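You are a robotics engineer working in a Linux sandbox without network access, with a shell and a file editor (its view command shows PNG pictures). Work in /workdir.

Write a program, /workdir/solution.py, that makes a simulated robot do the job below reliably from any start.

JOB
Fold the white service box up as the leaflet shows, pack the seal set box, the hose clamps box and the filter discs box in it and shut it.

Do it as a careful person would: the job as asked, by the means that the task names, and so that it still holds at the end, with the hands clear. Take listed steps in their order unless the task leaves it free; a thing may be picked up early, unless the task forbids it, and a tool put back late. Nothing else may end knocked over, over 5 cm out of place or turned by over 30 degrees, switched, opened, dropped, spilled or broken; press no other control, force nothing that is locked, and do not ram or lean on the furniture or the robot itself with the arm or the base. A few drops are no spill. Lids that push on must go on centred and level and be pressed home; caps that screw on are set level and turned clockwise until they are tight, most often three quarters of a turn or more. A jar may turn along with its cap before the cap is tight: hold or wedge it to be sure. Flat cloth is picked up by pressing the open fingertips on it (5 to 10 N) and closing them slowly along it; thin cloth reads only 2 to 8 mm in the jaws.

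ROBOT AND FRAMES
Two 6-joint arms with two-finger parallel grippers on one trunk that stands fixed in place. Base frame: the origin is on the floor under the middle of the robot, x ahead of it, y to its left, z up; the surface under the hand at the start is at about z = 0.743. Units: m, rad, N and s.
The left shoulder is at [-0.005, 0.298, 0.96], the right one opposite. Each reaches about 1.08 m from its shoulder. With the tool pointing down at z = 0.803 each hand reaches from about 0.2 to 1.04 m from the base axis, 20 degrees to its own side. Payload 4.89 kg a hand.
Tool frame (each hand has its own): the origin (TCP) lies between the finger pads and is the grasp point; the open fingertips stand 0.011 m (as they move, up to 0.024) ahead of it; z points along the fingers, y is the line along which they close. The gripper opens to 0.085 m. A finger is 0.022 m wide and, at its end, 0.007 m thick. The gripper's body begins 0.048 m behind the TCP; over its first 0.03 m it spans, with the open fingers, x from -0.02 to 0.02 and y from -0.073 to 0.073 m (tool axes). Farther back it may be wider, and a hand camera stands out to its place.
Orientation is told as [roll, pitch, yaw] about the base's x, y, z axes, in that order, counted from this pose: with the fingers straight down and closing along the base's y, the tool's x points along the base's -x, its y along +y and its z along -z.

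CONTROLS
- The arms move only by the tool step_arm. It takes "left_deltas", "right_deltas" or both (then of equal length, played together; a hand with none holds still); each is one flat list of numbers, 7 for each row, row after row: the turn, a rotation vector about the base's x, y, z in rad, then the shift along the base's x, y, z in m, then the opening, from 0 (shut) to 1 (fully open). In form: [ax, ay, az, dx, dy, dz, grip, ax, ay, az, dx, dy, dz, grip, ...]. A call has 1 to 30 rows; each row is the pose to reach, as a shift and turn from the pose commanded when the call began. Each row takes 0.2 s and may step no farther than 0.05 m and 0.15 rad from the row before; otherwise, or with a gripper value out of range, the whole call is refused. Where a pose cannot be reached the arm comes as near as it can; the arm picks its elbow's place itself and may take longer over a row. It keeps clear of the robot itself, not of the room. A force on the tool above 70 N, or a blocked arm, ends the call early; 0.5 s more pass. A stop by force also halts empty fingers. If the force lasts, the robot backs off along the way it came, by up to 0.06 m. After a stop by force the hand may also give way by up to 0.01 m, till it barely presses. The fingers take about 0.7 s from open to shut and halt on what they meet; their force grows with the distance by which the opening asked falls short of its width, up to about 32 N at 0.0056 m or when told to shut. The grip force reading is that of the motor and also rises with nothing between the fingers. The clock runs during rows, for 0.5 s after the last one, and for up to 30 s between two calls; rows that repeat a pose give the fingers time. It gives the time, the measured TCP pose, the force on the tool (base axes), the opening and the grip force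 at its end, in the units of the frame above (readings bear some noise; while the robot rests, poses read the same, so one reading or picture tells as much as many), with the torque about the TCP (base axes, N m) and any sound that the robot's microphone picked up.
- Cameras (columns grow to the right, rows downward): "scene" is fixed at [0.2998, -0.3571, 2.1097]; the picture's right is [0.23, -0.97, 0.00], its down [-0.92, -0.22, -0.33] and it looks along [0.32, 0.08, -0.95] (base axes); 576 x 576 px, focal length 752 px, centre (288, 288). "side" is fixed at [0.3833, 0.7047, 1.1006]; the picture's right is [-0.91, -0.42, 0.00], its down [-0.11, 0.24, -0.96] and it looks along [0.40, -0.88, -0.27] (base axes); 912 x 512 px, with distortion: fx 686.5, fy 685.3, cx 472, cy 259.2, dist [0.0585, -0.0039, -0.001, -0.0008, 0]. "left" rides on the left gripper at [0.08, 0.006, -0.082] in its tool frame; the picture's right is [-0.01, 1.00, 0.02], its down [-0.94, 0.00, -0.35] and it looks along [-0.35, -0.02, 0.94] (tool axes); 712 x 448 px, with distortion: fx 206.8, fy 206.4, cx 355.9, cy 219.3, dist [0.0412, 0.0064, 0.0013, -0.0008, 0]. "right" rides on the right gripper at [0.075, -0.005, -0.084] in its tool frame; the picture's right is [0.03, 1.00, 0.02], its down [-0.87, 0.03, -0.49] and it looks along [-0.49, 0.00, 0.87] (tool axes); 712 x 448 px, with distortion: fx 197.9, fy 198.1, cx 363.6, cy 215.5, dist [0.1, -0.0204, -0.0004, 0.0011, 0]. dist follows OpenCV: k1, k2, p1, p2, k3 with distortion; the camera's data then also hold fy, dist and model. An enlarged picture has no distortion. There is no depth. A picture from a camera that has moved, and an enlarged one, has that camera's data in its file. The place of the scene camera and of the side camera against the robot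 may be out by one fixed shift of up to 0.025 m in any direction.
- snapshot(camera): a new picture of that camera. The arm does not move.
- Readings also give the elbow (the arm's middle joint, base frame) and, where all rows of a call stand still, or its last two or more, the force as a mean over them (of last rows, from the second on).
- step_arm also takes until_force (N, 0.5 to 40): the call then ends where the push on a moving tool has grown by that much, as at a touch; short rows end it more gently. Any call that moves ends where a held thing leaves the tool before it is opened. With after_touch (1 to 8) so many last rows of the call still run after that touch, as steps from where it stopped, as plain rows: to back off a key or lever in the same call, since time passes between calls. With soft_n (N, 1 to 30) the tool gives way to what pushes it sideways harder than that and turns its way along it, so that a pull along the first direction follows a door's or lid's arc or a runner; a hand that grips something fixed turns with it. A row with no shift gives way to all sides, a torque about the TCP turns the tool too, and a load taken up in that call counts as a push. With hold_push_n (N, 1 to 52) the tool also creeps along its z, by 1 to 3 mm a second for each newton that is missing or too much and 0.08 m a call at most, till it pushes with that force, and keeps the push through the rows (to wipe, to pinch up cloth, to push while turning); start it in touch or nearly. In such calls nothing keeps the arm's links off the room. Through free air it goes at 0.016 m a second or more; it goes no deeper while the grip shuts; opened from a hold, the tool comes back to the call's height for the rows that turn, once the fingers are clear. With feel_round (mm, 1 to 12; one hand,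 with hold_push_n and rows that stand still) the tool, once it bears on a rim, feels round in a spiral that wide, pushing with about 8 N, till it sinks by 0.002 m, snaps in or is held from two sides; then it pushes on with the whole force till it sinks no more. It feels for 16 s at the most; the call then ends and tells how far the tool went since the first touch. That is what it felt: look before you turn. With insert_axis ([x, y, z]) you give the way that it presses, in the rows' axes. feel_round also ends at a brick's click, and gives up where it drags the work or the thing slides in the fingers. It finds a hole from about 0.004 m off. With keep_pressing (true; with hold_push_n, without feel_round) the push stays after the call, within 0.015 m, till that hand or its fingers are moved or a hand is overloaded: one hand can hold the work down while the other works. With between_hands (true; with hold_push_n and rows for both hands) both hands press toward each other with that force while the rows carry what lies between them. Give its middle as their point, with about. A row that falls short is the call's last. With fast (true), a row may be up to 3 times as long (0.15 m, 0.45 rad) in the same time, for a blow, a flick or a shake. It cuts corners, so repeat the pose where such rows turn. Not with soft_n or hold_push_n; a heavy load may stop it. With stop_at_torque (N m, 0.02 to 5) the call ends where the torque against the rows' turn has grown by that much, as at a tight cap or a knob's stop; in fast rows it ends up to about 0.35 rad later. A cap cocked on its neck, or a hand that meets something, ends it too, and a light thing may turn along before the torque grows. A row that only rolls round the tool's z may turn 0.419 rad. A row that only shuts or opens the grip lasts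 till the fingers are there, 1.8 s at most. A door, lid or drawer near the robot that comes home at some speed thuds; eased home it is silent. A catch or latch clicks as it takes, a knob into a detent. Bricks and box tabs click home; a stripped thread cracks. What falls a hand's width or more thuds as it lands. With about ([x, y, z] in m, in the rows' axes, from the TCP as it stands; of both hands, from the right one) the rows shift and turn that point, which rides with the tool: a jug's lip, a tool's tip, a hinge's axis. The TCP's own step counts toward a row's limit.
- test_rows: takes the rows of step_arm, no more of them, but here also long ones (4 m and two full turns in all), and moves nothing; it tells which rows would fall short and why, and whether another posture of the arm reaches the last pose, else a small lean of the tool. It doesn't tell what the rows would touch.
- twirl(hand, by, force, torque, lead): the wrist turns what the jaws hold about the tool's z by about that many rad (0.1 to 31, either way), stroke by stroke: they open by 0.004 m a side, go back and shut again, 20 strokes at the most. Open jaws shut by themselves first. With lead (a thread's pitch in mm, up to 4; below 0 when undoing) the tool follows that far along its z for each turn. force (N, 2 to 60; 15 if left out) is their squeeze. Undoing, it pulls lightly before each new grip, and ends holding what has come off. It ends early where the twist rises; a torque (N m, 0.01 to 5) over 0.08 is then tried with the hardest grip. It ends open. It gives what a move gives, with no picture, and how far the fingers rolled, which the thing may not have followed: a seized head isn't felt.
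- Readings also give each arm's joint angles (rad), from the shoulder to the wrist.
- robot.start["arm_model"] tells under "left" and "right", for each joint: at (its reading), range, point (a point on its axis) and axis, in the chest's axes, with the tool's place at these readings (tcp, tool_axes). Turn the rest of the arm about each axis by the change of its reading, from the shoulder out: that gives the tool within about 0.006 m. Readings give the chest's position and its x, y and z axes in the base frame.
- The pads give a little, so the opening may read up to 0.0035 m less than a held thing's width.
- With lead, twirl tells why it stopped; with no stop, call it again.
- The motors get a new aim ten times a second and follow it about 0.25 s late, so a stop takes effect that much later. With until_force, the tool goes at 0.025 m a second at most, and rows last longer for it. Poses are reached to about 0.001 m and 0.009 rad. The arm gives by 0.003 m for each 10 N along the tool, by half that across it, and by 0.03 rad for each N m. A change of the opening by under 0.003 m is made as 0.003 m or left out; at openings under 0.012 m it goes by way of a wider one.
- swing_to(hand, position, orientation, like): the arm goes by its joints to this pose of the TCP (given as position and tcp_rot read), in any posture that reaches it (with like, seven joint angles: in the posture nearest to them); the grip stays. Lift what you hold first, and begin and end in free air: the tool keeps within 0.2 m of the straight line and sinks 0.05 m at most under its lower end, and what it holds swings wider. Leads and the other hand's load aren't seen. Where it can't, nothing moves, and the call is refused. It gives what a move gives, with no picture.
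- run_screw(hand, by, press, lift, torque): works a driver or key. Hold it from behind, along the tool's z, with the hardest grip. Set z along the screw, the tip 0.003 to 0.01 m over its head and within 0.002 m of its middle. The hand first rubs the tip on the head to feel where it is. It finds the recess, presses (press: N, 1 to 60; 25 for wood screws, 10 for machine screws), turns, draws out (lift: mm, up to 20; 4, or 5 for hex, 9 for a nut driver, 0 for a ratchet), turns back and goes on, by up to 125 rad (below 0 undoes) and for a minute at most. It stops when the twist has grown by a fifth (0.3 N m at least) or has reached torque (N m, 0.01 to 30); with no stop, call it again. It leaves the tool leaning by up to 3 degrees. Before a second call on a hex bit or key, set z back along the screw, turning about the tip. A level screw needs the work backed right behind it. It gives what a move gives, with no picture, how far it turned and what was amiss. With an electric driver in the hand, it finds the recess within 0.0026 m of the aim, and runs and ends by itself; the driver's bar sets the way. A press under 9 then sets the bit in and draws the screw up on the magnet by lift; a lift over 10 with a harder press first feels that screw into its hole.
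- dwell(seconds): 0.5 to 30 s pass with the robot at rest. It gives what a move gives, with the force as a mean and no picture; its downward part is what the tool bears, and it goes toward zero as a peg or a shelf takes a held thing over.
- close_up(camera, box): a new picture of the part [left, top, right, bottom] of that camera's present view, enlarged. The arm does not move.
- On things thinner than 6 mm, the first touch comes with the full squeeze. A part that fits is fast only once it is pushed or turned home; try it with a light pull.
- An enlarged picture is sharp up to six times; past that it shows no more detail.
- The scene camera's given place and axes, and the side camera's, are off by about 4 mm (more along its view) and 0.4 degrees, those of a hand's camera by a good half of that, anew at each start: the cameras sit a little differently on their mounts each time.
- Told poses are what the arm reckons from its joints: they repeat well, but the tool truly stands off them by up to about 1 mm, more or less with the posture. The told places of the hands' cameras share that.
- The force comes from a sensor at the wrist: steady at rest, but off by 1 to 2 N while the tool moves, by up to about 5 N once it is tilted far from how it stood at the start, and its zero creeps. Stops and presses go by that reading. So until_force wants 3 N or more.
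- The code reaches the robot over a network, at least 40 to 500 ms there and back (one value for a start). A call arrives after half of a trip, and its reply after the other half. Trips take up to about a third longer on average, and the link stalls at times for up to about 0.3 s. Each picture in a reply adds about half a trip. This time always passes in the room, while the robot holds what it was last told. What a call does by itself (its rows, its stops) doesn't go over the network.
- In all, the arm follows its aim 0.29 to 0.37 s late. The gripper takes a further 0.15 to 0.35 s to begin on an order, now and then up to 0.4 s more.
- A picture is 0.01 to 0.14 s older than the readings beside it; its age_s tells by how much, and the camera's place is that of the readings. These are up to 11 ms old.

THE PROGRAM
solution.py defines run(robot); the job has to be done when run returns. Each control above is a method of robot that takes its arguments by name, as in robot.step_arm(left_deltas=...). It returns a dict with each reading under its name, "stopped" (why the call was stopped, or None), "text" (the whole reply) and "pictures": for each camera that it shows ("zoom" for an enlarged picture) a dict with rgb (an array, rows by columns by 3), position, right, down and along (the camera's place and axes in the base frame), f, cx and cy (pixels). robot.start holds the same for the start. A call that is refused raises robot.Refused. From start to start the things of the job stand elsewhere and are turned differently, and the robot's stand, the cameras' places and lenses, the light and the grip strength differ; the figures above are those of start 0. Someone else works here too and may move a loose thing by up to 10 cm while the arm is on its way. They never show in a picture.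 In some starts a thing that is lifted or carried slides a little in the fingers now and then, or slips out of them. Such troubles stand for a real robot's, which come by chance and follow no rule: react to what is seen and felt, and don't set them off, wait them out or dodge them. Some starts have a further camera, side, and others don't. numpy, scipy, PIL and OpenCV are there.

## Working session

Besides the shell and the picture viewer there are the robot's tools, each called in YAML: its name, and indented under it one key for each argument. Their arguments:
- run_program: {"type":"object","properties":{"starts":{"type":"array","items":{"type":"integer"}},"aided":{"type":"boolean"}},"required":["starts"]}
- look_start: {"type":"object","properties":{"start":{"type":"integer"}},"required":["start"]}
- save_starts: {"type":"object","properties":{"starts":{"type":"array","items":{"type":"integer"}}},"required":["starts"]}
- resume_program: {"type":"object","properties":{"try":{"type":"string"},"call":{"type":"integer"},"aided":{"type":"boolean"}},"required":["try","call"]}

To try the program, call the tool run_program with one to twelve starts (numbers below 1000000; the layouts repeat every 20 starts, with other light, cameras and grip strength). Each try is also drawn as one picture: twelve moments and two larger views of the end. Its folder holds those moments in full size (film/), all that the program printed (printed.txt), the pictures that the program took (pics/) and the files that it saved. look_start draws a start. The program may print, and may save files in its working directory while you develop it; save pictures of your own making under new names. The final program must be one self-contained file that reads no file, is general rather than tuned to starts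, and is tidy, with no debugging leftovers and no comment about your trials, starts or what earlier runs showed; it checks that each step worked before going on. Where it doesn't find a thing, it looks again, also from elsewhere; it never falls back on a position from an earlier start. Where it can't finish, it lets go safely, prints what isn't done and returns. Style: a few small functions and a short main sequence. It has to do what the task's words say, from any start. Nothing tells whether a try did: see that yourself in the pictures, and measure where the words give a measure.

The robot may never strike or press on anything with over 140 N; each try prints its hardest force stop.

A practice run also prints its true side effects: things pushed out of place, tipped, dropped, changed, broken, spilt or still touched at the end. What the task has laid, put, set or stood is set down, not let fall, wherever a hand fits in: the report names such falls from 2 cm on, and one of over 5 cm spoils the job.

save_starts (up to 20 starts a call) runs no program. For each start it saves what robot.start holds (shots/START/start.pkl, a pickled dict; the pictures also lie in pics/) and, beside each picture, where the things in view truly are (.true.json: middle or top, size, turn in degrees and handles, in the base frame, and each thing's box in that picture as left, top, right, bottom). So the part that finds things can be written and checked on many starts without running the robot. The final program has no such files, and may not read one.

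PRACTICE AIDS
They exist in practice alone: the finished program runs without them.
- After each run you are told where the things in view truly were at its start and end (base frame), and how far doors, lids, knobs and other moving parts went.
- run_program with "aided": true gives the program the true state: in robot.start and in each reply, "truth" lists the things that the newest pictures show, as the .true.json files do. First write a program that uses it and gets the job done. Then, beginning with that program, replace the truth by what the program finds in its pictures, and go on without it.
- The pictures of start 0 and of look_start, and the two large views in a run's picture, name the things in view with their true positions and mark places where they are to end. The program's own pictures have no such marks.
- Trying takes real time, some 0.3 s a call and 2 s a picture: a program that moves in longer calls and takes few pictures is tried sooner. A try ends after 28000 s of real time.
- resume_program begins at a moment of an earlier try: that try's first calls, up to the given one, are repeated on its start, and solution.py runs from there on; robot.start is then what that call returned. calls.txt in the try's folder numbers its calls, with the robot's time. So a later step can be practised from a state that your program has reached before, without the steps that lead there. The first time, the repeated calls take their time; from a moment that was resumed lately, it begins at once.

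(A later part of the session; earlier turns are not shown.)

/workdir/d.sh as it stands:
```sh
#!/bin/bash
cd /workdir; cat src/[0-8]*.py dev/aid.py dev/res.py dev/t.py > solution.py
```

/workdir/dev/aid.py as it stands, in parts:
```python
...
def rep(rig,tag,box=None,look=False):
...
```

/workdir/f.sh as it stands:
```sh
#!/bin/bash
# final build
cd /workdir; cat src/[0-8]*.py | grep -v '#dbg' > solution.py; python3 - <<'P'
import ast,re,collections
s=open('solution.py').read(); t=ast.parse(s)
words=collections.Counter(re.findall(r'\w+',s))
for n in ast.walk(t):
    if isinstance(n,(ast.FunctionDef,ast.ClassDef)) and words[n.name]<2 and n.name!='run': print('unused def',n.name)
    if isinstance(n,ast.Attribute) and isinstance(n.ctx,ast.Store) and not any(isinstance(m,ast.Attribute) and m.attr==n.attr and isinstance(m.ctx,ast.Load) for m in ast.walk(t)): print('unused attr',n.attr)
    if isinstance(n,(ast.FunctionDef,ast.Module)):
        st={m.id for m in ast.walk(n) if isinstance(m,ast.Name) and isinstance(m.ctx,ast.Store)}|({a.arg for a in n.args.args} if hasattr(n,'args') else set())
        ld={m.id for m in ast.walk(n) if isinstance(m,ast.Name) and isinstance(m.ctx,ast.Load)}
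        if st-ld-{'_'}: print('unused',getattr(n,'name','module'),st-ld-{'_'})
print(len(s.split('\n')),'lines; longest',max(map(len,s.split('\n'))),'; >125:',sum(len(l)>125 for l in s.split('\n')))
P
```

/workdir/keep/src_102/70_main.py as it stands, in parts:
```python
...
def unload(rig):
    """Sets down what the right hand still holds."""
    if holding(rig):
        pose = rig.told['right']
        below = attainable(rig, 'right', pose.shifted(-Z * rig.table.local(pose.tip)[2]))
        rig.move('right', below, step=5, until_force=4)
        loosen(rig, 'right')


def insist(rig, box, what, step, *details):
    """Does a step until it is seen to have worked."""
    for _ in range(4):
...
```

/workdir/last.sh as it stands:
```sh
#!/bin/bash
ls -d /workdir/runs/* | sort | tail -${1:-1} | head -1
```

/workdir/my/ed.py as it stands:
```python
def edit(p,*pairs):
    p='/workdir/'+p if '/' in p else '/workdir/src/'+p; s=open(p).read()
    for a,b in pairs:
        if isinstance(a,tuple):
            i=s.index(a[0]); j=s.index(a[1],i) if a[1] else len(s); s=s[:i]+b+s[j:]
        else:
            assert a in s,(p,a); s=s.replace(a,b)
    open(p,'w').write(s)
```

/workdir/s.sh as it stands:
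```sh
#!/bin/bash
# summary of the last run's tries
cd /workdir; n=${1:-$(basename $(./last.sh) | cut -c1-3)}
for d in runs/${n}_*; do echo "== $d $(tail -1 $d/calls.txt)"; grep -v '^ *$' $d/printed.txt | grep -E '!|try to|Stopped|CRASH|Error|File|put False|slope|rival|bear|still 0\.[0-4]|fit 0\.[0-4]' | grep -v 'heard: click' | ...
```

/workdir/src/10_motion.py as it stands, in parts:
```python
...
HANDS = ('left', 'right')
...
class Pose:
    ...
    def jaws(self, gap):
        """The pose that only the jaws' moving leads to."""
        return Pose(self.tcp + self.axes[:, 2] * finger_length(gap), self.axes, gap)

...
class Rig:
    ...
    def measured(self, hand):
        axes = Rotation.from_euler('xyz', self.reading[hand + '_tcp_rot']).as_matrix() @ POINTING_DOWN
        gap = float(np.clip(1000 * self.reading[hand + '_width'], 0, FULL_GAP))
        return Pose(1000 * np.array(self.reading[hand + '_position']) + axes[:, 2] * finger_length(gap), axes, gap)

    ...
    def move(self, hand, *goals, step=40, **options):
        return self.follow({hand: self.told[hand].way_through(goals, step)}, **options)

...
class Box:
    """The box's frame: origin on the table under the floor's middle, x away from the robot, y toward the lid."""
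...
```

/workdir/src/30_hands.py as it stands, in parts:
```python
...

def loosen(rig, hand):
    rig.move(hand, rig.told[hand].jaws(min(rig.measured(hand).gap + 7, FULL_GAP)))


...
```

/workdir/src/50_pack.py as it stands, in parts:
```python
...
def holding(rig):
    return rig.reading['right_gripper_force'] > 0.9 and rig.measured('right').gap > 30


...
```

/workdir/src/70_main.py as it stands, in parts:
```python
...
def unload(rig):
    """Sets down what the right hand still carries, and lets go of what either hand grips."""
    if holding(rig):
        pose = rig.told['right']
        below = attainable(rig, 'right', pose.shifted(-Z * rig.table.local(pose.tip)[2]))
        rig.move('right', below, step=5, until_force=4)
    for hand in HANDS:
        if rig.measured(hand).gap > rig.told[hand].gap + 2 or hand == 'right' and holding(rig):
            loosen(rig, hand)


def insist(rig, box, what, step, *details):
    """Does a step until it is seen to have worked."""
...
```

run_program:
  starts: [135,153]
  aided: true

```text
start 135: the program ran to its end; ended at 1323 s after 505 calls; force stops 0; side effects: none; picture: runs/108_start135/film.png
truly, at the start (base frame, m): white service box middle [0.576, 0.096, 0.733], turned 158.0 degrees; seal set box middle [0.482, -0.33, 0.74], turned -141.0 degrees; white service box inside top [0.576, 0.095, 0.734], turned 158.0 degrees; hose clamps box middle [0.524, -0.446, 0.74], turned 78.0 degrees; filter discs box middle [0.652, -0.414, 0.74], turned 48.0 degrees; white service box right side middle [0.461, 0.143, 0.733], turned to -0.0 degrees (shut 90.0, open 0.0); white service box back wall middle [0.535, -0.005, 0.733], turned to -0.0 degrees (shut 90.0, open 0.0); white service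 box front wall middle [0.618, 0.197, 0.733], turned to -0.0 degrees (shut 90.0, open 0.0); white service box right back ear middle [0.423, 0.048, 0.733], turned to 0.0 degrees (shut 90.0, open 0.0); white service box right front ear middle [0.5, 0.238, 0.733], turned to -0.0 degrees (shut 90.0, open 0.0); white service box wall top middle [0.631, 0.231, 0.733], turned to -0.0 degrees (shut 90.0, open 0.0); white service box left side middle [0.691, 0.049, 0.733], turned to -0.0 degrees (shut 90.0, open 0.0); white service box left back ear middle [0.652, -0.046, 0.733], turned to 0.0 degrees (shut 90.0, open 0.0); white service box left front ear middle [0.73, 0.144, 0.733], turned to -0.0 degrees (shut 90.0, open 0.0); white service box inner wall middle [0.645, 0.263, 0.733], turned to -0.0 degrees (shut 90.0, open 0.0); white service box lid middle [0.496, -0.101, 0.733], turned to 0.0 degrees (shut 90.0, open 0.0)
truly, at the end (base frame, m): white service box middle [0.536, 0.21, 0.733], turned -177.0 degrees; seal set box middle [0.489, 0.21, 0.743], turned 92.0 degrees; white service box inside top [0.536, 0.208, 0.734], turned -177.0 degrees; hose clamps box middle [0.567, 0.184, 0.743], turned -177.0 degrees; filter discs box middle [0.559, 0.239, 0.743], turned 3.0 degrees; white service box lid middle [0.536, 0.203, 0.795], turned to 93.7 degrees (shut 90.0, open 0.0); white service box back wall middle [0.54, 0.133, 0.765], turned to 88.5 degrees (shut 90.0, open 0.0); white service box right back ear middle [0.478, 0.135, 0.765], turned to 92.4 degrees (shut 90.0, open 0.0); white service box left back ear middle [0.602, 0.14, 0.765], turned to 89.5 degrees (shut 90.0, open 0.0); white service box right lid wing middle [0.451, 0.202, 0.77], turned to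 94.5 degrees (shut 90.0, open 0.0); white service box wall top middle [0.533, 0.284, 0.798], turned to 91.0 degrees (shut 90.0, open 0.0); white service box left lid wing middle [0.621, 0.21, 0.77], turned to 94.3 degrees (shut 90.0, open 0.0); white service box right side middle [0.445, 0.206, 0.765], turned to 89.7 degrees (shut 90.0, open 0.0); white service box left side middle [0.628, 0.215, 0.765], turned to 89.6 degrees (shut 90.0, open 0.0); white service box lid flap middle [0.533, 0.275, 0.764], turned to 86.2 degrees (shut 90.0, open 0.0); white service box inner wall middle [0.533, 0.28, 0.766], turned to 88.4 degrees (shut 90.0, open 0.0)
truly, parts that move: white service box right side turns from 90 (shut) to 0 (open) degrees: -0 at the start, -0 to 152.1 on the way, 89.7 at the end; white service box back wall turns from 90 (shut) to 0 (open) degrees: -0 at the start, -0 to 90.5 on the way, 88.5 at the end; white service box front wall turns from 90 (shut) to 0 (open) degrees: -0 at the start, -0 to 90.4 on the way, 89.6 at the end; white service box right back ear turns from 90 (shut) to 0 (open) degrees: 0 at the start, -48.2 to 162 on the way, 92.4 at the end; white service box right front ear turns from 90 (shut) to 0 (open) degrees: -0 at the start, -48.2 to 159.4 on the way, 89.6 at the end; white service box wall top turns from 90 (shut) to 0 (open) degrees: -0 at the start, -0 to 96.8 on the way, 91 at the end; white service box left side turns from 90 (shut) to 0 (open) degrees: -0 at the start, -0 to 149.2 on the way, 89.6 at the end; white service box left back ear turns from 90 (shut) to 0 (open) degrees: 0 at the start, -36.5 to 159.8 on the way, 89.5 at the end

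start 153: the program ran to its end; ended at 1237 s after 503 calls; force stops 0; side effects: none; picture: runs/108_start153/film.png
truly, at the start (base frame, m): white service box middle [0.744, 0.125, 0.732], turned -2.0 degrees; seal set box middle [0.673, -0.241, 0.74], turned -151.0 degrees; white service box inside top [0.744, 0.127, 0.733], turned -2.0 degrees; hose clamps box middle [0.9, -0.269, 0.739], turned -39.0 degrees; filter discs box middle [0.767, -0.209, 0.739], turned 77.0 degrees; white service box left back ear middle [0.623, 0.231, 0.732], turned to 0.0 degrees (shut 90.0, open 0.0); white service box left side middle [0.62, 0.129, 0.732], turned to -0.0 degrees (shut 90.0, open 0.0); white service box back wall middle [0.747, 0.234, 0.732], turned to -0.0 degrees (shut 90.0, open 0.0); white service box left lid wing middle [0.638, 0.345, 0.732], turned to 0.0 degrees (shut 90.0, open 0.0); white service box left front ear middle [0.617, 0.026, 0.732], turned to -0.0 degrees (shut 90.0, open 0.0); white service box lid middle [0.75, 0.338, 0.732], turned to -0.0 degrees (shut 90.0, open 0.0); white service box front wall middle [0.741, 0.016, 0.732], turned to -0.0 degrees (shut 90.0, open 0.0); white service box right back ear middle [0.871, 0.224, 0.732], turned to 0.0 degrees (shut 90.0, open 0.0); white service box wall top middle [0.739, -0.02, 0.732], turned to -0.0 degrees (shut 90.0, open 0.0); white service box right side middle [0.868, 0.122, 0.732], turned to -0.0 degrees (shut 90.0, open 0.0); white service box right lid wing middle [0.861, 0.339, 0.732], turned to 0.0 degrees (shut 90.0, open 0.0)
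truly, at the end (base frame, m): white service box middle [0.651, 0.105, 0.732], turned -4.0 degrees; seal set box middle [0.601, 0.109, 0.743], turned -94.0 degrees; white service box inside top [0.651, 0.106, 0.733], turned -4.0 degrees; hose clamps box middle [0.682, 0.139, 0.742], turned -3.0 degrees; filter discs box middle [0.675, 0.078, 0.742], turned -94.0 degrees; white service box lid middle [0.651, 0.112, 0.795], turned to 93.5 degrees (shut 90.0, open 0.0); white service box back wall middle [0.656, 0.182, 0.764], turned to 88.2 degrees (shut 90.0, open 0.0); white service box left back ear middle [0.594, 0.182, 0.764], turned to 90.3 degrees (shut 90.0, open 0.0); white service box right back ear middle [0.718, 0.173, 0.764], turned to 89.5 degrees (shut 90.0, open 0.0); white service box left lid wing middle [0.566, 0.115, 0.77], turned to 94.2 degrees (shut 90.0, open 0.0); white service box right lid wing middle [0.736, 0.102, 0.77], turned to 94.8 degrees (shut 90.0, open 0.0); white service box wall top middle [0.645, 0.031, 0.797], turned to 90.2 degrees (shut 90.0, open 0.0); white service box left side middle [0.559, 0.111, 0.764], turned to 89.7 degrees (shut 90.0, open 0.0); white service box right side middle [0.742, 0.098, 0.764], turned to 89.6 degrees (shut 90.0, open 0.0); white service box lid flap middle [0.646, 0.04, 0.765], turned to 86.4 degrees (shut 90.0, open 0.0); white service box inner wall middle [0.645, 0.035, 0.765], turned to 89.1 degrees (shut 90.0, open 0.0)
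truly, parts that move: white service box left back ear turns from 90 (shut) to 0 (open) degrees: 0 at the start, -43.9 to 161.5 on the way, 90.3 at the end; white service box left side turns from 90 (shut) to 0 (open) degrees: -0 at the start, -0 to 151 on the way, 89.7 at the end; white service box back wall turns from 90 (shut) to 0 (open) degrees: -0 at the start, -0 to 90.4 on the way, 88.2 at the end; white service box left lid wing turns from 90 (shut) to 0 (open) degrees: 0 at the start, 0 to 160.7 on the way, 94.2 at the end; white service box left front ear turns from 90 (shut) to 0 (open) degrees: -0 at the start, -43.9 to 159.6 on the way, 89.6 at the end; white service box lid turns from 90 (shut) to 0 (open) degrees: -0 at the start, -0 to 93.5 on the way, 93.5 at the end; white service box front wall turns from 90 (shut) to 0 (open) degrees: -0 at the start, -0 to 90.5 on the way, 89.6 at the end; white service box right back ear turns from 90 (shut) to 0 (open) degrees: 0 at the start, -28.7 to 159.4 on the way, 89.5 at the end
```

```bash
cd /workdir && ./s.sh 108; grep -hE '  fold|^goal' runs/108*/printed.txt | head -20
```

```text
== runs/108_start135 505 1322.8 s snapshot
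   still 0.38 [-1.1 -0.8  0. ]
   slope -2.0 0.85139984
== runs/108_start153 503 1237.3 s snapshot
   slope -2.0 0.81928176
goal [ 200. -360.    0.] [ 23.2  73.6  10.1  10.  120.  156.2 270.9 251.1]
      fold ('side', -1) 2 91.89788819158593 margin 0.43
      fold ('ear', -1, 1) 2 92 margin 0.13
      fold ('side', -1) 3 91.89788819158593 margin 0.47
      fold ('ear', -1, 1) 3 92 margin 0.21
goal [ 120. -570.    0.] [169.5  12.1  14.6  75.  211.   85.5 204.8  73.4]
```

```bash
cd /workdir && python3 - <<'E'
import sys; sys.path.insert(0,'my')
from ed import edit
edit('src/70_main.py',("""    for hand in HANDS:
        if rig.measured(hand).gap > rig.told[hand].gap + 2 or hand == 'right' and holding(rig):
            loosen(rig, hand)
""","""        loosen(rig, 'right')
    for hand in HANDS:
        if rig.told[hand].gap < 16 and rig.measured(hand).gap > 5:
            loosen(rig, hand, 40)
"""),("and lets go of what either hand grips","and lets go of pinched card"))
edit('src/30_hands.py',("def loosen(rig, hand):\n    rig.move(hand, rig.told[hand].jaws(min(rig.measured(hand).gap + 7,","def loosen(rig, hand, by=7):\n    rig.move(hand, rig.told[hand].jaws(min(rig.measured(hand).gap + by,"))
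E
cat > dev/t.py <<'E'
def trial(rig):
    t=Box([655,96,730],6,{('side',1):89,('side',-1):89,**{('ear',s,e):93 for s in(1,-1) for e in(1,-1)},'front':51,'top':45,'inner':4})
    for h in HANDS: rig.told[h]=rig.told[h].jaws(0)
    unload(rig); rep(rig,'unloaded',t,True)
    insist(rig,t,'lock',roll_over)
E
./d.sh
```

```text
(no output)
```

resume_program:
  try: "103_start133"
  call: 153
  aided: true

```text
start 133: the program ran to its end; ended at 568 s after 26 calls; force stops 1, the hardest at 70 N; side effects: kit pack is still touched; picture: runs/109_start133/film.png
truly, at the start (base frame, m): white service box middle [0.744, 0.125, 0.732], turned -2.0 degrees; seal set box middle [0.673, -0.241, 0.74], turned -151.0 degrees; white service box inside top [0.744, 0.127, 0.733], turned -2.0 degrees; hose clamps box middle [0.9, -0.269, 0.739], turned -39.0 degrees; filter discs box middle [0.767, -0.209, 0.739], turned 77.0 degrees; white service box left side middle [0.62, 0.129, 0.732], turned to -0.0 degrees (shut 90.0, open 0.0); white service box left back ear middle [0.623, 0.231, 0.732], turned to 0.0 degrees (shut 90.0, open 0.0); white service box left front ear middle [0.617, 0.026, 0.732], turned to -0.0 degrees (shut 90.0, open 0.0); white service box left lid wing middle [0.638, 0.345, 0.732], turned to 0.0 degrees (shut 90.0, open 0.0); white service box back wall middle [0.747, 0.234, 0.732], turned to -0.0 degrees (shut 90.0, open 0.0); white service box front wall middle [0.741, 0.016, 0.732], turned to -0.0 degrees (shut 90.0, open 0.0); white service box wall top middle [0.739, -0.02, 0.732], turned to -0.0 degrees (shut 90.0, open 0.0); white service box lid middle [0.75, 0.338, 0.732], turned to -0.0 degrees (shut 90.0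, open 0.0); white service box inner wall middle [0.738, -0.055, 0.732], turned to -0.0 degrees (shut 90.0, open 0.0); white service box right side middle [0.868, 0.122, 0.732], turned to -0.0 degrees (shut 90.0, open 0.0)
truly, at the end (base frame, m): white service box middle [0.655, 0.096, 0.732], turned 6.0 degrees; seal set box middle [0.673, -0.241, 0.74], turned -151.0 degrees; white service box inside top [0.655, 0.097, 0.733], turned 6.0 degrees; hose clamps box middle [0.9, -0.269, 0.739], turned -39.0 degrees; filter discs box middle [0.767, -0.209, 0.739], turned 77.0 degrees; white service box right back ear middle [0.709, 0.173, 0.765], turned to 93.4 degrees (shut 90.0, open 0.0); white service box left back ear middle [0.585, 0.16, 0.764], turned to 93.4 degrees (shut 90.0, open 0.0); white service box back wall middle [0.643, 0.204, 0.732], turned to 0.0 degrees (shut 90.0, open 0.0); white service box right side middle [0.746, 0.105, 0.764], turned to 89.4 degrees (shut 90.0, open 0.0); white service box left side middle [0.564, 0.086, 0.764], turned to 89.4 degrees (shut 90.0, open 0.0); white service box inner wall middle [0.662, 0.026, 0.765], turned to 88.4 degrees (shut 90.0, open 0.0); white service box front wall middle [0.663, 0.019, 0.764], turned to 89.6 degrees (shut 90.0, open 0.0); white service box wall top middle [0.663, 0.023, 0.797], turned to 90.9 degrees (shut 90.0, open 0.0); white service box left front ear middle [0.601, 0.016, 0.764], turned to 89.6 degrees (shut 90.0, open 0.0); white service box lid middle [0.632, 0.308, 0.732], turned to -0.0 degrees (shut 90.0, open 0.0); white service box right lid wing middle [0.743, 0.323, 0.732], turned to 0.0 degrees (shut 90.0, open 0.0)
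truly, parts that move: white service box left side turns from 90 (shut) to 0 (open) degrees: -0 at the start, -0 to 90.3 on the way, 89.4 at the end; white service box left back ear turns from 90 (shut) to 0 (open) degrees: 0 at the start, 0 to 93.5 on the way, 93.4 at the end; white service box left front ear turns from 90 (shut) to 0 (open) degrees: -0 at the start, -0 to 90.2 on the way, 89.6 at the end; white service box left lid wing turns from 90 (shut) to 0 (open) degrees: 0 at the start, 0 to 0 on the way, 0 at the end; white service box back wall turns from 90 (shut) to 0 (open) degrees: -0 at the start, -1 to 0.2 on the way, 0 at the end; white service box front wall turns from 90 (shut) to 0 (open) degrees: -0 at the start, -0 to 90.3 on the way, 89.6 at the end; white service box wall top turns from 90 (shut) to 0 (open) degrees: -0 at the start, -0 to 90.9 on the way, 90.9 at the end; white service box lid turns from 90 (shut) to 0 (open) degrees: -0 at the start, -0 to -0 on the way, -0 at the end
```

```bash
cd /workdir && grep -hv '^ *$' runs/109_*/printed.txt | cut -c1-190
```

```text
[4] unloaded t=492 FL [-0.  -0.6 -0.6] FR [ 0.3 -0.  -0.2] sL=89 sR=89 efL=90 ebL=93 ebR=93 fw=90 wt=79 iw=100 B=([0.655, 0.096, 0.732], 6.0, 0)
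[10] look fit 0.59 moved [-2.8  0.8] err [-2.7  1.2] 0.6
   ! 11 heard: click, click
[12] level t=520 FL [-1.1  0.1 28.7] FR [ 1.  -1.4  0.5] wt=80 iw=99
[13] 250 t=526 FL [-1.1  0.1 27.9] FR [-0.1 -4.1 -0.8] wt=81 iw=98
[14] 10 t=532 FL [-0.7 -0.1 28.1] FR [-1.3 -4.9  1.2] wt=82 iw=97
[15] shut 9.6 t=534 FL [-0.9  0.4 28.3] FR [-0.4 -4.8  0.8] wt=83
[16] eased t=536 FL [-1.   0.2 28.4] FR [ 0.8  2.5 -0.8] iw=96
[18] open t=540 FL [-1.   0.2 28.4] FR [ 0.4 -0.1 -0. ] wt=84 iw=95
[23] pressed t=552 FL [ 0.9 -0.1 26.8] FR [-3.5 -0.3 34.1] wt=91 iw=89
[25] look fit 0.58 moved [-0. -3.] err [-2.7 -1.9] 0.7 front 98/90 top 97/91 inner 90/88
[26] END t=557 FL [-0.9  0.1 28.3] FR [ 0.3  0.3 -0.6] iw=88
```

```bash
cd /workdir && echo "trial=None" > dev/t.py && ./f.sh && cp solution.py keep/final_110.py && cp -r src keep/src_110
```

```text
1391 lines; longest 122 ; >125: 0
```

run_program:
  starts: [142,143,144,145,146,147,148,149,155,173]

```text
start 142: the program ran to its end; ended at 1165 s after 473 calls; force stops 0; side effects: none; picture: runs/110_start142/film.png
truly, at the start (base frame, m): white service box middle [0.732, -0.122, 0.732], turned -3.0 degrees; seal set box middle [0.639, -0.434, 0.74], turned -177.0 degrees; white service box inside top [0.732, -0.121, 0.734], turned -3.0 degrees; hose clamps box middle [0.809, -0.402, 0.739], turned 60.0 degrees; filter discs box middle [0.549, -0.335, 0.739], turned -91.0 degrees; white service box left back ear middle [0.613, -0.014, 0.732], turned to 0.0 degrees (shut 90.0, open 0.0); white service box left side middle [0.608, -0.116, 0.732], turned to -0.0 degrees (shut 90.0, open 0.0); white service box left lid wing middle [0.631, 0.1, 0.732], turned to 0.0 degrees (shut 90.0, open 0.0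); white service box left front ear middle [0.603, -0.219, 0.732], turned to -0.0 degrees (shut 90.0, open 0.0); white service box back wall middle [0.737, -0.013, 0.732], turned to -0.0 degrees (shut 90.0, open 0.0); white service box lid middle [0.742, 0.091, 0.732], turned to -0.0 degrees (shut 90.0, open 0.0); white service box front wall middle [0.727, -0.231, 0.732], turned to -0.0 degrees (shut 90.0, open 0.0); white service box inner wall middle [0.723, -0.303, 0.732], turned to -0.0 degrees (shut 90.0, open 0.0); white service box wall top middle [0.725, -0.267, 0.732], turned to -0.0 degrees (shut 90.0, open 0.0); white service box lid flap middle [0.747, 0.19, 0.732], turned to -0.0 degrees (shut 90.0, open 0.0); white service box right back ear middle [0.861, -0.026, 0.732], turned to 0.0 degrees (shut 90.0, open 0.0)
truly, at the end (base frame, m): white service box middle [0.607, 0.024, 0.732], turned -6.0 degrees; seal set box middle [0.554, 0.033, 0.743], turned -96.0 degrees; white service box inside top [0.607, 0.026, 0.734], turned -6.0 degrees; hose clamps box middle [0.638, 0.055, 0.742], turned 174.0 degrees; filter discs box middle [0.627, -0.002, 0.742], turned 84.0 degrees; white service box lid middle [0.608, 0.031, 0.795], turned to 93.5 degrees (shut 90.0, open 0.0); white service box back wall middle [0.615, 0.101, 0.765], turned to 88.2 degrees (shut 90.0, open 0.0); white service box left back ear middle [0.552, 0.104, 0.765], turned to 89.5 degrees (shut 90.0, open 0.0); white service box right back ear middle [0.676, 0.091, 0.765], turned to 89.5 degrees (shut 90.0, open 0.0); white service box left lid wing middle [0.522, 0.037, 0.77], turned to 94.1 degrees (shut 90.0, open 0.0); white service box right lid wing middle [0.692, 0.02,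 0.77], turned to 94.4 degrees (shut 90.0, open 0.0); white service box wall top middle [0.599, -0.049, 0.797], turned to 89.5 degrees (shut 90.0, open 0.0); white service box left side middle [0.516, 0.034, 0.765], turned to 89.6 degrees (shut 90.0, open 0.0); white service box right side middle [0.698, 0.015, 0.765], turned to 89.6 degrees (shut 90.0, open 0.0); white service box lid flap middle [0.6, -0.041, 0.765], turned to 86.4 degrees (shut 90.0, open 0.0); white service box inner wall middle [0.6, -0.045, 0.765], turned to 89.9 degrees (shut 90.0, open 0.0)
truly, parts that move: white service box left back ear turns from 90 (shut) to 0 (open) degrees: 0 at the start, -43.2 to 159.3 on the way, 89.5 at the end; white service box left side turns from 90 (shut) to 0 (open) degrees: -0 at the start, -0 to 150.8 on the way, 89.6 at the end; white service box left lid wing turns from 90 (shut) to 0 (open) degrees: 0 at the start, 0 to 160.6 on the way, 94.1 at the end; white service box left front ear turns from 90 (shut) to 0 (open) degrees: -0 at the start, -43.2 to 160.9 on the way, 89.6 at the end; white service box back wall turns from 90 (shut) to 0 (open) degrees: -0 at the start, -0 to 90.4 on the way, 88.2 at the end; white service box lid turns from 90 (shut) to 0 (open) degrees: -0 at the start, -0.4 to 93.5 on the way, 93.5 at the end; white service box front wall turns from 90 (shut) to 0 (open) degrees: -0 at the start, -0 to 90.5 on the way, 89.6 at the end; white service box inner wall turns from 90 (shut) to 0 (open) degrees: -0 at the start, -0 to 99.8 on the way, 89.9 at the end
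The box is folded, packed and shut.

start 143: the program ran to its end; ended at 1110 s after 436 calls; force stops 0; side effects: none; picture: runs/110_start143/film.png
truly, at the start (base frame, m): white service box middle [0.646, 0.102, 0.734], turned 6.0 degrees; seal set box middle [0.606, -0.337, 0.741], turned 49.0 degrees; white service box inside top [0.645, 0.104, 0.735], turned 6.0 degrees; hose clamps box middle [0.832, -0.131, 0.741], turned -121.0 degrees; filter discs box middle [0.743, -0.172, 0.741], turned 56.0 degrees; white service box back wall middle [0.634, 0.21, 0.734], turned to -0.0 degrees (shut 90.0, open 0.0); white service box left back ear middle [0.512, 0.191, 0.734], turned to 0.0 degrees (shut 90.0, open 0.0); white service box left side middle [0.522, 0.089, 0.734], turned to -0.0 degrees (shut 90.0, open 0.0); white service box lid middle [0.623, 0.314, 0.734], turned to -0.0 degrees (shut 90.0, open 0.0); white service box right back ear middle [0.758, 0.217, 0.734], turned to 0.0 degrees (shut 90.0, open 0.0); white service box right side middle [0.769, 0.115, 0.734], turned to -0.0 degrees (shut 90.0, open 0.0); white service box front wall middle [0.657, -0.007, 0.734], turned to -0.0 degrees (shut 90.0, open 0.0); white service box left lid wing middle [0.512, 0.306, 0.734], turned to 0.0 degrees (shut 90.0, open 0.0); white service box left front ear middle [0.533, -0.013, 0.734], turned to -0.0 degrees (shut 90.0, open 0.0); white service box wall top middle [0.661, -0.043, 0.734], turned to -0.0 degrees (shut 90.0, open 0.0); white service box right lid wing middle [0.734, 0.329, 0.734], turned to 0.0 degrees (shut 90.0, open 0.0)
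truly, at the end (base frame, m): white service box middle [0.652, 0.084, 0.734], turned 1.0 degrees; seal set box middle [0.606, 0.083, 0.744], turned 92.0 degrees; white service box inside top [0.652, 0.086, 0.735], turned 1.0 degrees; hose clamps box middle [0.68, 0.123, 0.744], turned 1.0 degrees; filter discs box middle [0.678, 0.06, 0.744], turned -89.0 degrees; white service box lid middle [0.652, 0.09, 0.796], turned to 93.4 degrees (shut 90.0, open 0.0); white service box back wall middle [0.65, 0.161, 0.766], turned to 89.0 degrees (shut 90.0, open 0.0); white service box right back ear middle [0.713, 0.158, 0.766], turned to 90.4 degrees (shut 90.0, open 0.0); white service box left back ear middle [0.588, 0.157, 0.767], turned to 89.6 degrees (shut 90.0, open 0.0); white service box right lid wing middle [0.737, 0.09, 0.771], turned to 95.2 degrees (shut 90.0, open 0.0); white service box left lid wing middle [0.567, 0.086, 0.771], turned to 95.9 degrees (shut 90.0, open 0.0); white service box wall top middle [0.653, 0.011, 0.799], turned to 89.6 degrees (shut 90.0, open 0.0); white service box right side middle [0.744, 0.086, 0.766], turned to 89.6 degrees (shut 90.0, open 0.0); white service box left side middle [0.56, 0.083, 0.766], turned to 89.6 degrees (shut 90.0, open 0.0); white service box lid flap middle [0.653, 0.019, 0.765], turned to 86.6 degrees (shut 90.0, open 0.0); white service box inner wall middle [0.653, 0.015, 0.767], turned to 89.7 degrees (shut 90.0, open 0.0)
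truly, parts that move: white service box back wall turns from 90 (shut) to 0 (open) degrees: -0 at the start, -0 to 90.5 on the way, 89 at the end; white service box left back ear turns from 90 (shut) to 0 (open) degrees: 0 at the start, -49 to 159.5 on the way, 89.6 at the end; white service box left side turns from 90 (shut) to 0 (open) degrees: -0 at the start, -0 to 152.4 on the way, 89.6 at the end; white service box lid turns from 90 (shut) to 0 (open) degrees: -0 at the start, -0.5 to 93.4 on the way, 93.4 at the end; white service box right back ear turns from 90 (shut) to 0 (open) degrees: 0 at the start, -33.2 to 160.7 on the way, 90.4 at the end; white service box right side turns from 90 (shut) to 0 (open) degrees: -0 at the start, -0 to 148.4 on the way, 89.6 at the end; white service box front wall turns from 90 (shut) to 0 (open) degrees: -0 at the start, -0 to 90.5 on the way, 89.6 at the end; white service box left lid wing turns from 90 (shut) to 0 (open) degrees: 0 at the start, 0 to 163.4 on the way, 95.9 at the end
The box is folded, packed and shut.

start 144: the program ran to its end; ended at 1277 s after 503 calls; force stops 0; side effects: none; picture: runs/110_start144/film.png
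truly, at the start (base frame, m): white service box middle [0.518, 0.146, 0.75], turned 33.0 degrees; seal set box middle [0.624, -0.171, 0.757], turned -28.0 degrees; white service box inside top [0.517, 0.147, 0.751], turned 33.0 degrees; hose clamps box middle [0.773, -0.23, 0.758], turned 124.0 degrees; filter discs box middle [0.624, -0.262, 0.757], turned -9.0 degrees; white service box back wall middle [0.459, 0.237, 0.75], turned to -0.0 degrees (shut 90.0, open 0.0); white service box right side middle [0.622, 0.213, 0.75], turned to -0.0 degrees (shut 90.0, open 0.0); white service box right back ear middle [0.566, 0.299, 0.75], turned to 0.0 degrees (shut 90.0, open 0.0); white service box front wall middle [0.578, 0.054, 0.75], turned to -0.0 degrees (shut 90.0, open 0.0); white service box left side middle [0.414, 0.078, 0.75], turned to -0.0 degrees (shut 90.0, open 0.0); white service box left back ear middle [0.358, 0.164, 0.75], turned to 0.0 degrees (shut 90.0, open 0.0); white service box lid middle [0.402, 0.324, 0.75], turned to -0.0 degrees (shut 90.0, open 0.0); white service box right front ear middle [0.678, 0.127, 0.75], turned to -0.0 degrees (shut 90.0, open 0.0); white service box right lid wing middle [0.494, 0.388, 0.75], turned to 0.0 degrees (shut 90.0, open 0.0); white service box wall top middle [0.597, 0.024, 0.75], turned to -0.0 degrees (shut 90.0, open 0.0); white service box left front ear middle [0.47, -0.008, 0.75], turned to -0.0 degrees (shut 90.0, open 0.0)
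truly, at the end (base frame, m): white service box middle [0.573, 0.126, 0.75], turned 13.0 degrees; seal set box middle [0.532, 0.117, 0.76], turned 104.0 degrees; white service box inside top [0.573, 0.128, 0.751], turned 13.0 degrees; hose clamps box middle [0.603, 0.163, 0.761], turned -167.0 degrees; filter discs box middle [0.603, 0.106, 0.76], turned -166.0 degrees; white service box lid middle [0.572, 0.133, 0.812], turned to 94.1 degrees (shut 90.0, open 0.0); white service box back wall middle [0.556, 0.201, 0.782], turned to 88.4 degrees (shut 90.0, open 0.0); white service box left back ear middle [0.497, 0.182, 0.782], turned to 92.1 degrees (shut 90.0, open 0.0); white service box right back ear middle [0.618, 0.211, 0.782], turned to 91.4 degrees (shut 90.0, open 0.0); white service box wall top middle [0.59, 0.054, 0.815], turned to 91.3 degrees (shut 90.0, open 0.0); white service box left lid wing middle [0.49, 0.111, 0.787], turned to 95.3 degrees (shut 90.0, open 0.0); white service box right lid wing middle [0.655, 0.149, 0.787], turned to 94.8 degrees (shut 90.0, open 0.0); white service box left side middle [0.484, 0.105, 0.782], turned to 89.9 degrees (shut 90.0, open 0.0); white service box right side middle [0.663, 0.147, 0.782], turned to 89.7 degrees (shut 90.0, open 0.0); white service box front wall middle [0.591, 0.051, 0.782], turned to 89.6 degrees (shut 90.0, open 0.0); white service box lid flap middle [0.588, 0.062, 0.781], turned to 85.8 degrees (shut 90.0, open 0.0)
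truly, parts that move: white service box back wall turns from 90 (shut) to 0 (open) degrees: -0 at the start, -0 to 90.5 on the way, 88.4 at the end; white service box right side turns from 90 (shut) to 0 (open) degrees: -0 at the start, -0 to 149 on the way, 89.7 at the end; white service box right back ear turns from 90 (shut) to 0 (open) degrees: 0 at the start, -35.8 to 161.6 on the way, 91.4 at the end; white service box front wall turns from 90 (shut) to 0 (open) degrees: -0 at the start, -0 to 90.4 on the way, 89.6 at the end; white service box left side turns from 90 (shut) to 0 (open) degrees: -0 at the start, -0 to 152.7 on the way, 89.9 at the end; white service box left back ear turns from 90 (shut) to 0 (open) degrees: 0 at the start, -50.1 to 160.7 on the way, 92.1 at the end; white service box lid turns from 90 (shut) to 0 (open) degrees: -0 at the start, -0.6 to 94.1 on the way, 94.1 at the end; white service box right front ear turns from 90 (shut) to 0 (open) degrees: -0 at the start, -35.8 to 159.9 on the way, 89.6 at the end
The box is folded, packed and shut.

start 145: the program ran to its end; ended at 1140 s after 474 calls; force stops 0; side effects: none; picture: runs/110_start145/film.png
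truly, at the start (base frame, m): white service box middle [0.629, 0.098, 0.744], turned -21.0 degrees; seal set box middle [0.573, -0.334, 0.751], turned -20.0 degrees; white service box inside top [0.63, 0.1, 0.746], turned -21.0 degrees; hose clamps box middle [0.643, -0.253, 0.752], turned 22.0 degrees; filter discs box middle [0.511, -0.172, 0.752], turned -162.0 degrees; white service box left side middle [0.513, 0.142, 0.744], turned to -0.0 degrees (shut 90.0, open 0.0); white service box left back ear middle [0.55, 0.238, 0.744], turned to 0.0 degrees (shut 90.0, open 0.0); white service box back wall middle [0.668, 0.2, 0.744], turned to -0.0 degrees (shut 90.0, open 0.0); white service box left front ear middle [0.477, 0.046, 0.744], turned to -0.0 degrees (shut 90.0, open 0.0); white service box front wall middle [0.59, -0.004, 0.744], turned to -0.0 degrees (shut 90.0, open 0.0); white service box wall top middle [0.577, -0.037, 0.744], turned to -0.0 degrees (shut 90.0, open 0.0); white service box left lid wing middle [0.602, 0.341, 0.744], turned to 0.0 degrees (shut 90.0, open 0.0); white service box right side middle [0.745, 0.054, 0.744], turned to -0.0 degrees (shut 90.0, open 0.0); white service box lid middle [0.705, 0.298, 0.744], turned to -0.0 degrees (shut 90.0, open 0.0); white service box right back ear middle [0.781, 0.15, 0.744], turned to 0.0 degrees (shut 90.0, open 0.0); white service box inner wall middle [0.565, -0.07, 0.744], turned to -0.0 degrees (shut 90.0, open 0.0)
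truly, at the end (base frame, m): white service box middle [0.55, 0.153, 0.744], turned 0.0 degrees; seal set box middle [0.501, 0.154, 0.754], turned 89.0 degrees; white service box inside top [0.55, 0.154, 0.746], turned 0.0 degrees; hose clamps box middle [0.577, 0.184, 0.755], turned -1.0 degrees; filter discs box middle [0.573, 0.127, 0.755], turned -1.0 degrees; white service box lid middle [0.55, 0.16, 0.806], turned to 94.0 degrees (shut 90.0, open 0.0); white service box back wall middle [0.55, 0.23, 0.777], turned to 88.3 degrees (shut 90.0, open 0.0); white service box right back ear middle [0.612, 0.225, 0.777], turned to 91.3 degrees (shut 90.0, open 0.0); white service box left back ear middle [0.488, 0.226, 0.777], turned to 91.4 degrees (shut 90.0, open 0.0); white service box wall top middle [0.549, 0.079, 0.809], turned to 91.2 degrees (shut 90.0, open 0.0); white service box right lid wing middle [0.635, 0.157, 0.782], turned to 94.7 degrees (shut 90.0, open 0.0); white service box left lid wing middle [0.465, 0.158, 0.782], turned to 94.7 degrees (shut 90.0, open 0.0); white service box right side middle [0.641, 0.152, 0.777], turned to 89.8 degrees (shut 90.0, open 0.0); white service box left side middle [0.458, 0.153, 0.777], turned to 89.9 degrees (shut 90.0, open 0.0); white service box front wall middle [0.549, 0.076, 0.777], turned to 89.6 degrees (shut 90.0, open 0.0); white service box lid flap middle [0.549, 0.088, 0.775], turned to 85.9 degrees (shut 90.0, open 0.0)
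truly, parts that move: white service box left side turns from 90 (shut) to 0 (open) degrees: -0 at the start, -0 to 150.1 on the way, 89.9 at the end; white service box left back ear turns from 90 (shut) to 0 (open) degrees: 0 at the start, -40.5 to 159.5 on the way, 91.4 at the end; white service box back wall turns from 90 (shut) to 0 (open) degrees: -0 at the start, -0 to 90.4 on the way, 88.3 at the end; white service box left front ear turns from 90 (shut) to 0 (open) degrees: -0 at the start, -40.6 to 160.8 on the way, 89.6 at the end; white service box front wall turns from 90 (shut) to 0 (open) degrees: -0 at the start, -0 to 90.4 on the way, 89.6 at the end; white service box wall top turns from 90 (shut) to 0 (open) degrees: -0 at the start, -0 to 96.9 on the way, 91.2 at the end; white service box left lid wing turns from 90 (shut) to 0 (open) degrees: 0 at the start, 0 to 161.6 on the way, 94.7 at the end; white service box right side turns from 90 (shut) to 0 (open) degrees: -0 at the start, -0 to 149.2 on the way, 89.8 at the end
The box is folded, packed and shut.

start 146: the program ran to its end; ended at 1162 s after 468 calls; force stops 0; side effects: none; picture: runs/110_start146/film.png
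truly, at the start (base frame, m): white service box middle [0.66, -0.043, 0.734], turned 7.0 degrees; seal set box middle [0.753, -0.327, 0.741], turned 141.0 degrees; white service box inside top [0.66, -0.042, 0.735], turned 7.0 degrees; hose clamps box middle [0.726, -0.457, 0.741], turned -166.0 degrees; filter discs box middle [0.648, -0.353, 0.742], turned -34.0 degrees; white service box left lid wing middle [0.522, 0.158, 0.734], turned to 0.0 degrees (shut 90.0, open 0.0); white service box left back ear middle [0.524, 0.043, 0.734], turned to 0.0 degrees (shut 90.0, open 0.0); white service box lid middle [0.633, 0.168, 0.734], turned to 0.0 degrees (shut 90.0, open 0.0); white service box back wall middle [0.646, 0.065, 0.734], turned to -0.0 degrees (shut 90.0, open 0.0); white service box lid flap middle [0.62, 0.267, 0.734], turned to -0.0 degrees (shut 90.0, open 0.0); white service box left side middle [0.537, -0.059, 0.734], turned to 0.0 degrees (shut 90.0, open 0.0); white service box right lid wing middle [0.743, 0.186, 0.734], turned to 0.0 degrees (shut 90.0, open 0.0); white service box right back ear middle [0.77, 0.074, 0.734], turned to 0.0 degrees (shut 90.0, open 0.0); white service box right side middle [0.783, -0.028, 0.734], turned to -0.0 degrees (shut 90.0, open 0.0); white service box left front ear middle [0.55, -0.161, 0.734], turned to -0.0 degrees (shut 90.0, open 0.0); white service box front wall middle [0.674, -0.152, 0.734], turned to -0.0 degrees (shut 90.0, open 0.0)
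truly, at the end (base frame, m): white service box middle [0.615, 0.026, 0.734], turned -4.0 degrees; seal set box middle [0.569, 0.031, 0.744], turned 87.0 degrees; white service box inside top [0.615, 0.028, 0.735], turned -4.0 degrees; hose clamps box middle [0.644, 0.061, 0.744], turned 177.0 degrees; filter discs box middle [0.641, 0.0, 0.745], turned 177.0 degrees; white service box lid middle [0.615, 0.033, 0.795], turned to 94.2 degrees (shut 90.0, open 0.0); white service box back wall middle [0.62, 0.104, 0.766], turned to 88.3 degrees (shut 90.0, open 0.0); white service box left back ear middle [0.558, 0.103, 0.766], turned to 91.1 degrees (shut 90.0, open 0.0); white service box right back ear middle [0.682, 0.096, 0.766], turned to 89.8 degrees (shut 90.0, open 0.0); white service box left lid wing middle [0.53, 0.036, 0.771], turned to 94.3 degrees (shut 90.0, open 0.0); white service box right lid wing middle [0.7, 0.025, 0.771], turned to 94.3 degrees (shut 90.0, open 0.0); white service box wall top middle [0.61, -0.047, 0.799], turned to 91.0 degrees (shut 90.0, open 0.0); white service box left side middle [0.524, 0.032, 0.766], turned to 89.9 degrees (shut 90.0, open 0.0); white service box right side middle [0.706, 0.021, 0.766], turned to 89.6 degrees (shut 90.0, open 0.0); white service box lid flap middle [0.611, -0.039, 0.764], turned to 85.7 degrees (shut 90.0, open 0.0); white service box inner wall middle [0.611, -0.043, 0.766], turned to 88.4 degrees (shut 90.0, open 0.0)
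truly, parts that move: white service box left lid wing turns from 90 (shut) to 0 (open) degrees: 0 at the start, 0 to 160.8 on the way, 94.3 at the end; white service box left back ear turns from 90 (shut) to 0 (open) degrees: 0 at the start, -49.9 to 159.2 on the way, 91.1 at the end; white service box lid turns from 90 (shut) to 0 (open) degrees: 0 at the start, 0 to 94.2 on the way, 94.2 at the end; white service box back wall turns from 90 (shut) to 0 (open) degrees: -0 at the start, -0 to 90.4 on the way, 88.3 at the end; white service box lid flap turns from 90 (shut) to 0 (open) degrees: -0 at the start, -0 to 110 on the way, 85.7 at the end; white service box left side turns from 90 (shut) to 0 (open) degrees: 0 at the start, 0 to 152.6 on the way, 89.9 at the end; white service box right lid wing turns from 90 (shut) to 0 (open) degrees: 0 at the start, 0 to 160.8 on the way, 94.3 at the end; white service box right back ear turns from 90 (shut) to 0 (open) degrees: 0 at the start, -35.9 to 160 on the way, 89.8 at the end
The box is folded, packed and shut.

start 147: the program ran to its end; ended at 1244 s after 455 calls; force stops 0; side effects: none; picture: runs/110_start147/film.png
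truly, at the start (base frame, m): white service box middle [0.696, -0.045, 0.741], turned 52.0 degrees; seal set box middle [0.823, -0.39, 0.749], turned -166.0 degrees; white service box inside top [0.694, -0.044, 0.743], turned 52.0 degrees; hose clamps box middle [0.966, -0.161, 0.749], turned 172.0 degrees; filter discs box middle [0.743, -0.281, 0.749], turned -25.0 degrees; white service box right lid wing middle [0.595, 0.177, 0.741], turned to 0.0 degrees (shut 90.0, open 0.0); white service box lid middle [0.528, 0.087, 0.741], turned to -0.0 degrees (shut 90.0, open 0.0); white service box back wall middle [0.61, 0.023, 0.741], turned to -0.0 degrees (shut 90.0, open 0.0); white service box right back ear middle [0.692, 0.116, 0.741], turned to 0.0 degrees (shut 90.0, open 0.0); white service box lid flap middle [0.451, 0.149, 0.741], turned to -0.0 degrees (shut 90.0, open 0.0); white service box right side middle [0.773, 0.052, 0.741], turned to -0.0 degrees (shut 90.0, open 0.0); white service box left lid wing middle [0.457, 0.002, 0.741], turned to 0.0 degrees (shut 90.0, open 0.0); white service box left back ear middle [0.538, -0.079, 0.741], turned to 0.0 degrees (shut 90.0, open 0.0); white service box left front ear middle [0.699, -0.206, 0.741], turned to -0.0 degrees (shut 90.0, open 0.0); white service box left side middle [0.619, -0.143, 0.741], turned to -0.0 degrees (shut 90.0, open 0.0); white service box right front ear middle [0.853, -0.012, 0.741], turned to -0.0 degrees (shut 90.0, open 0.0)
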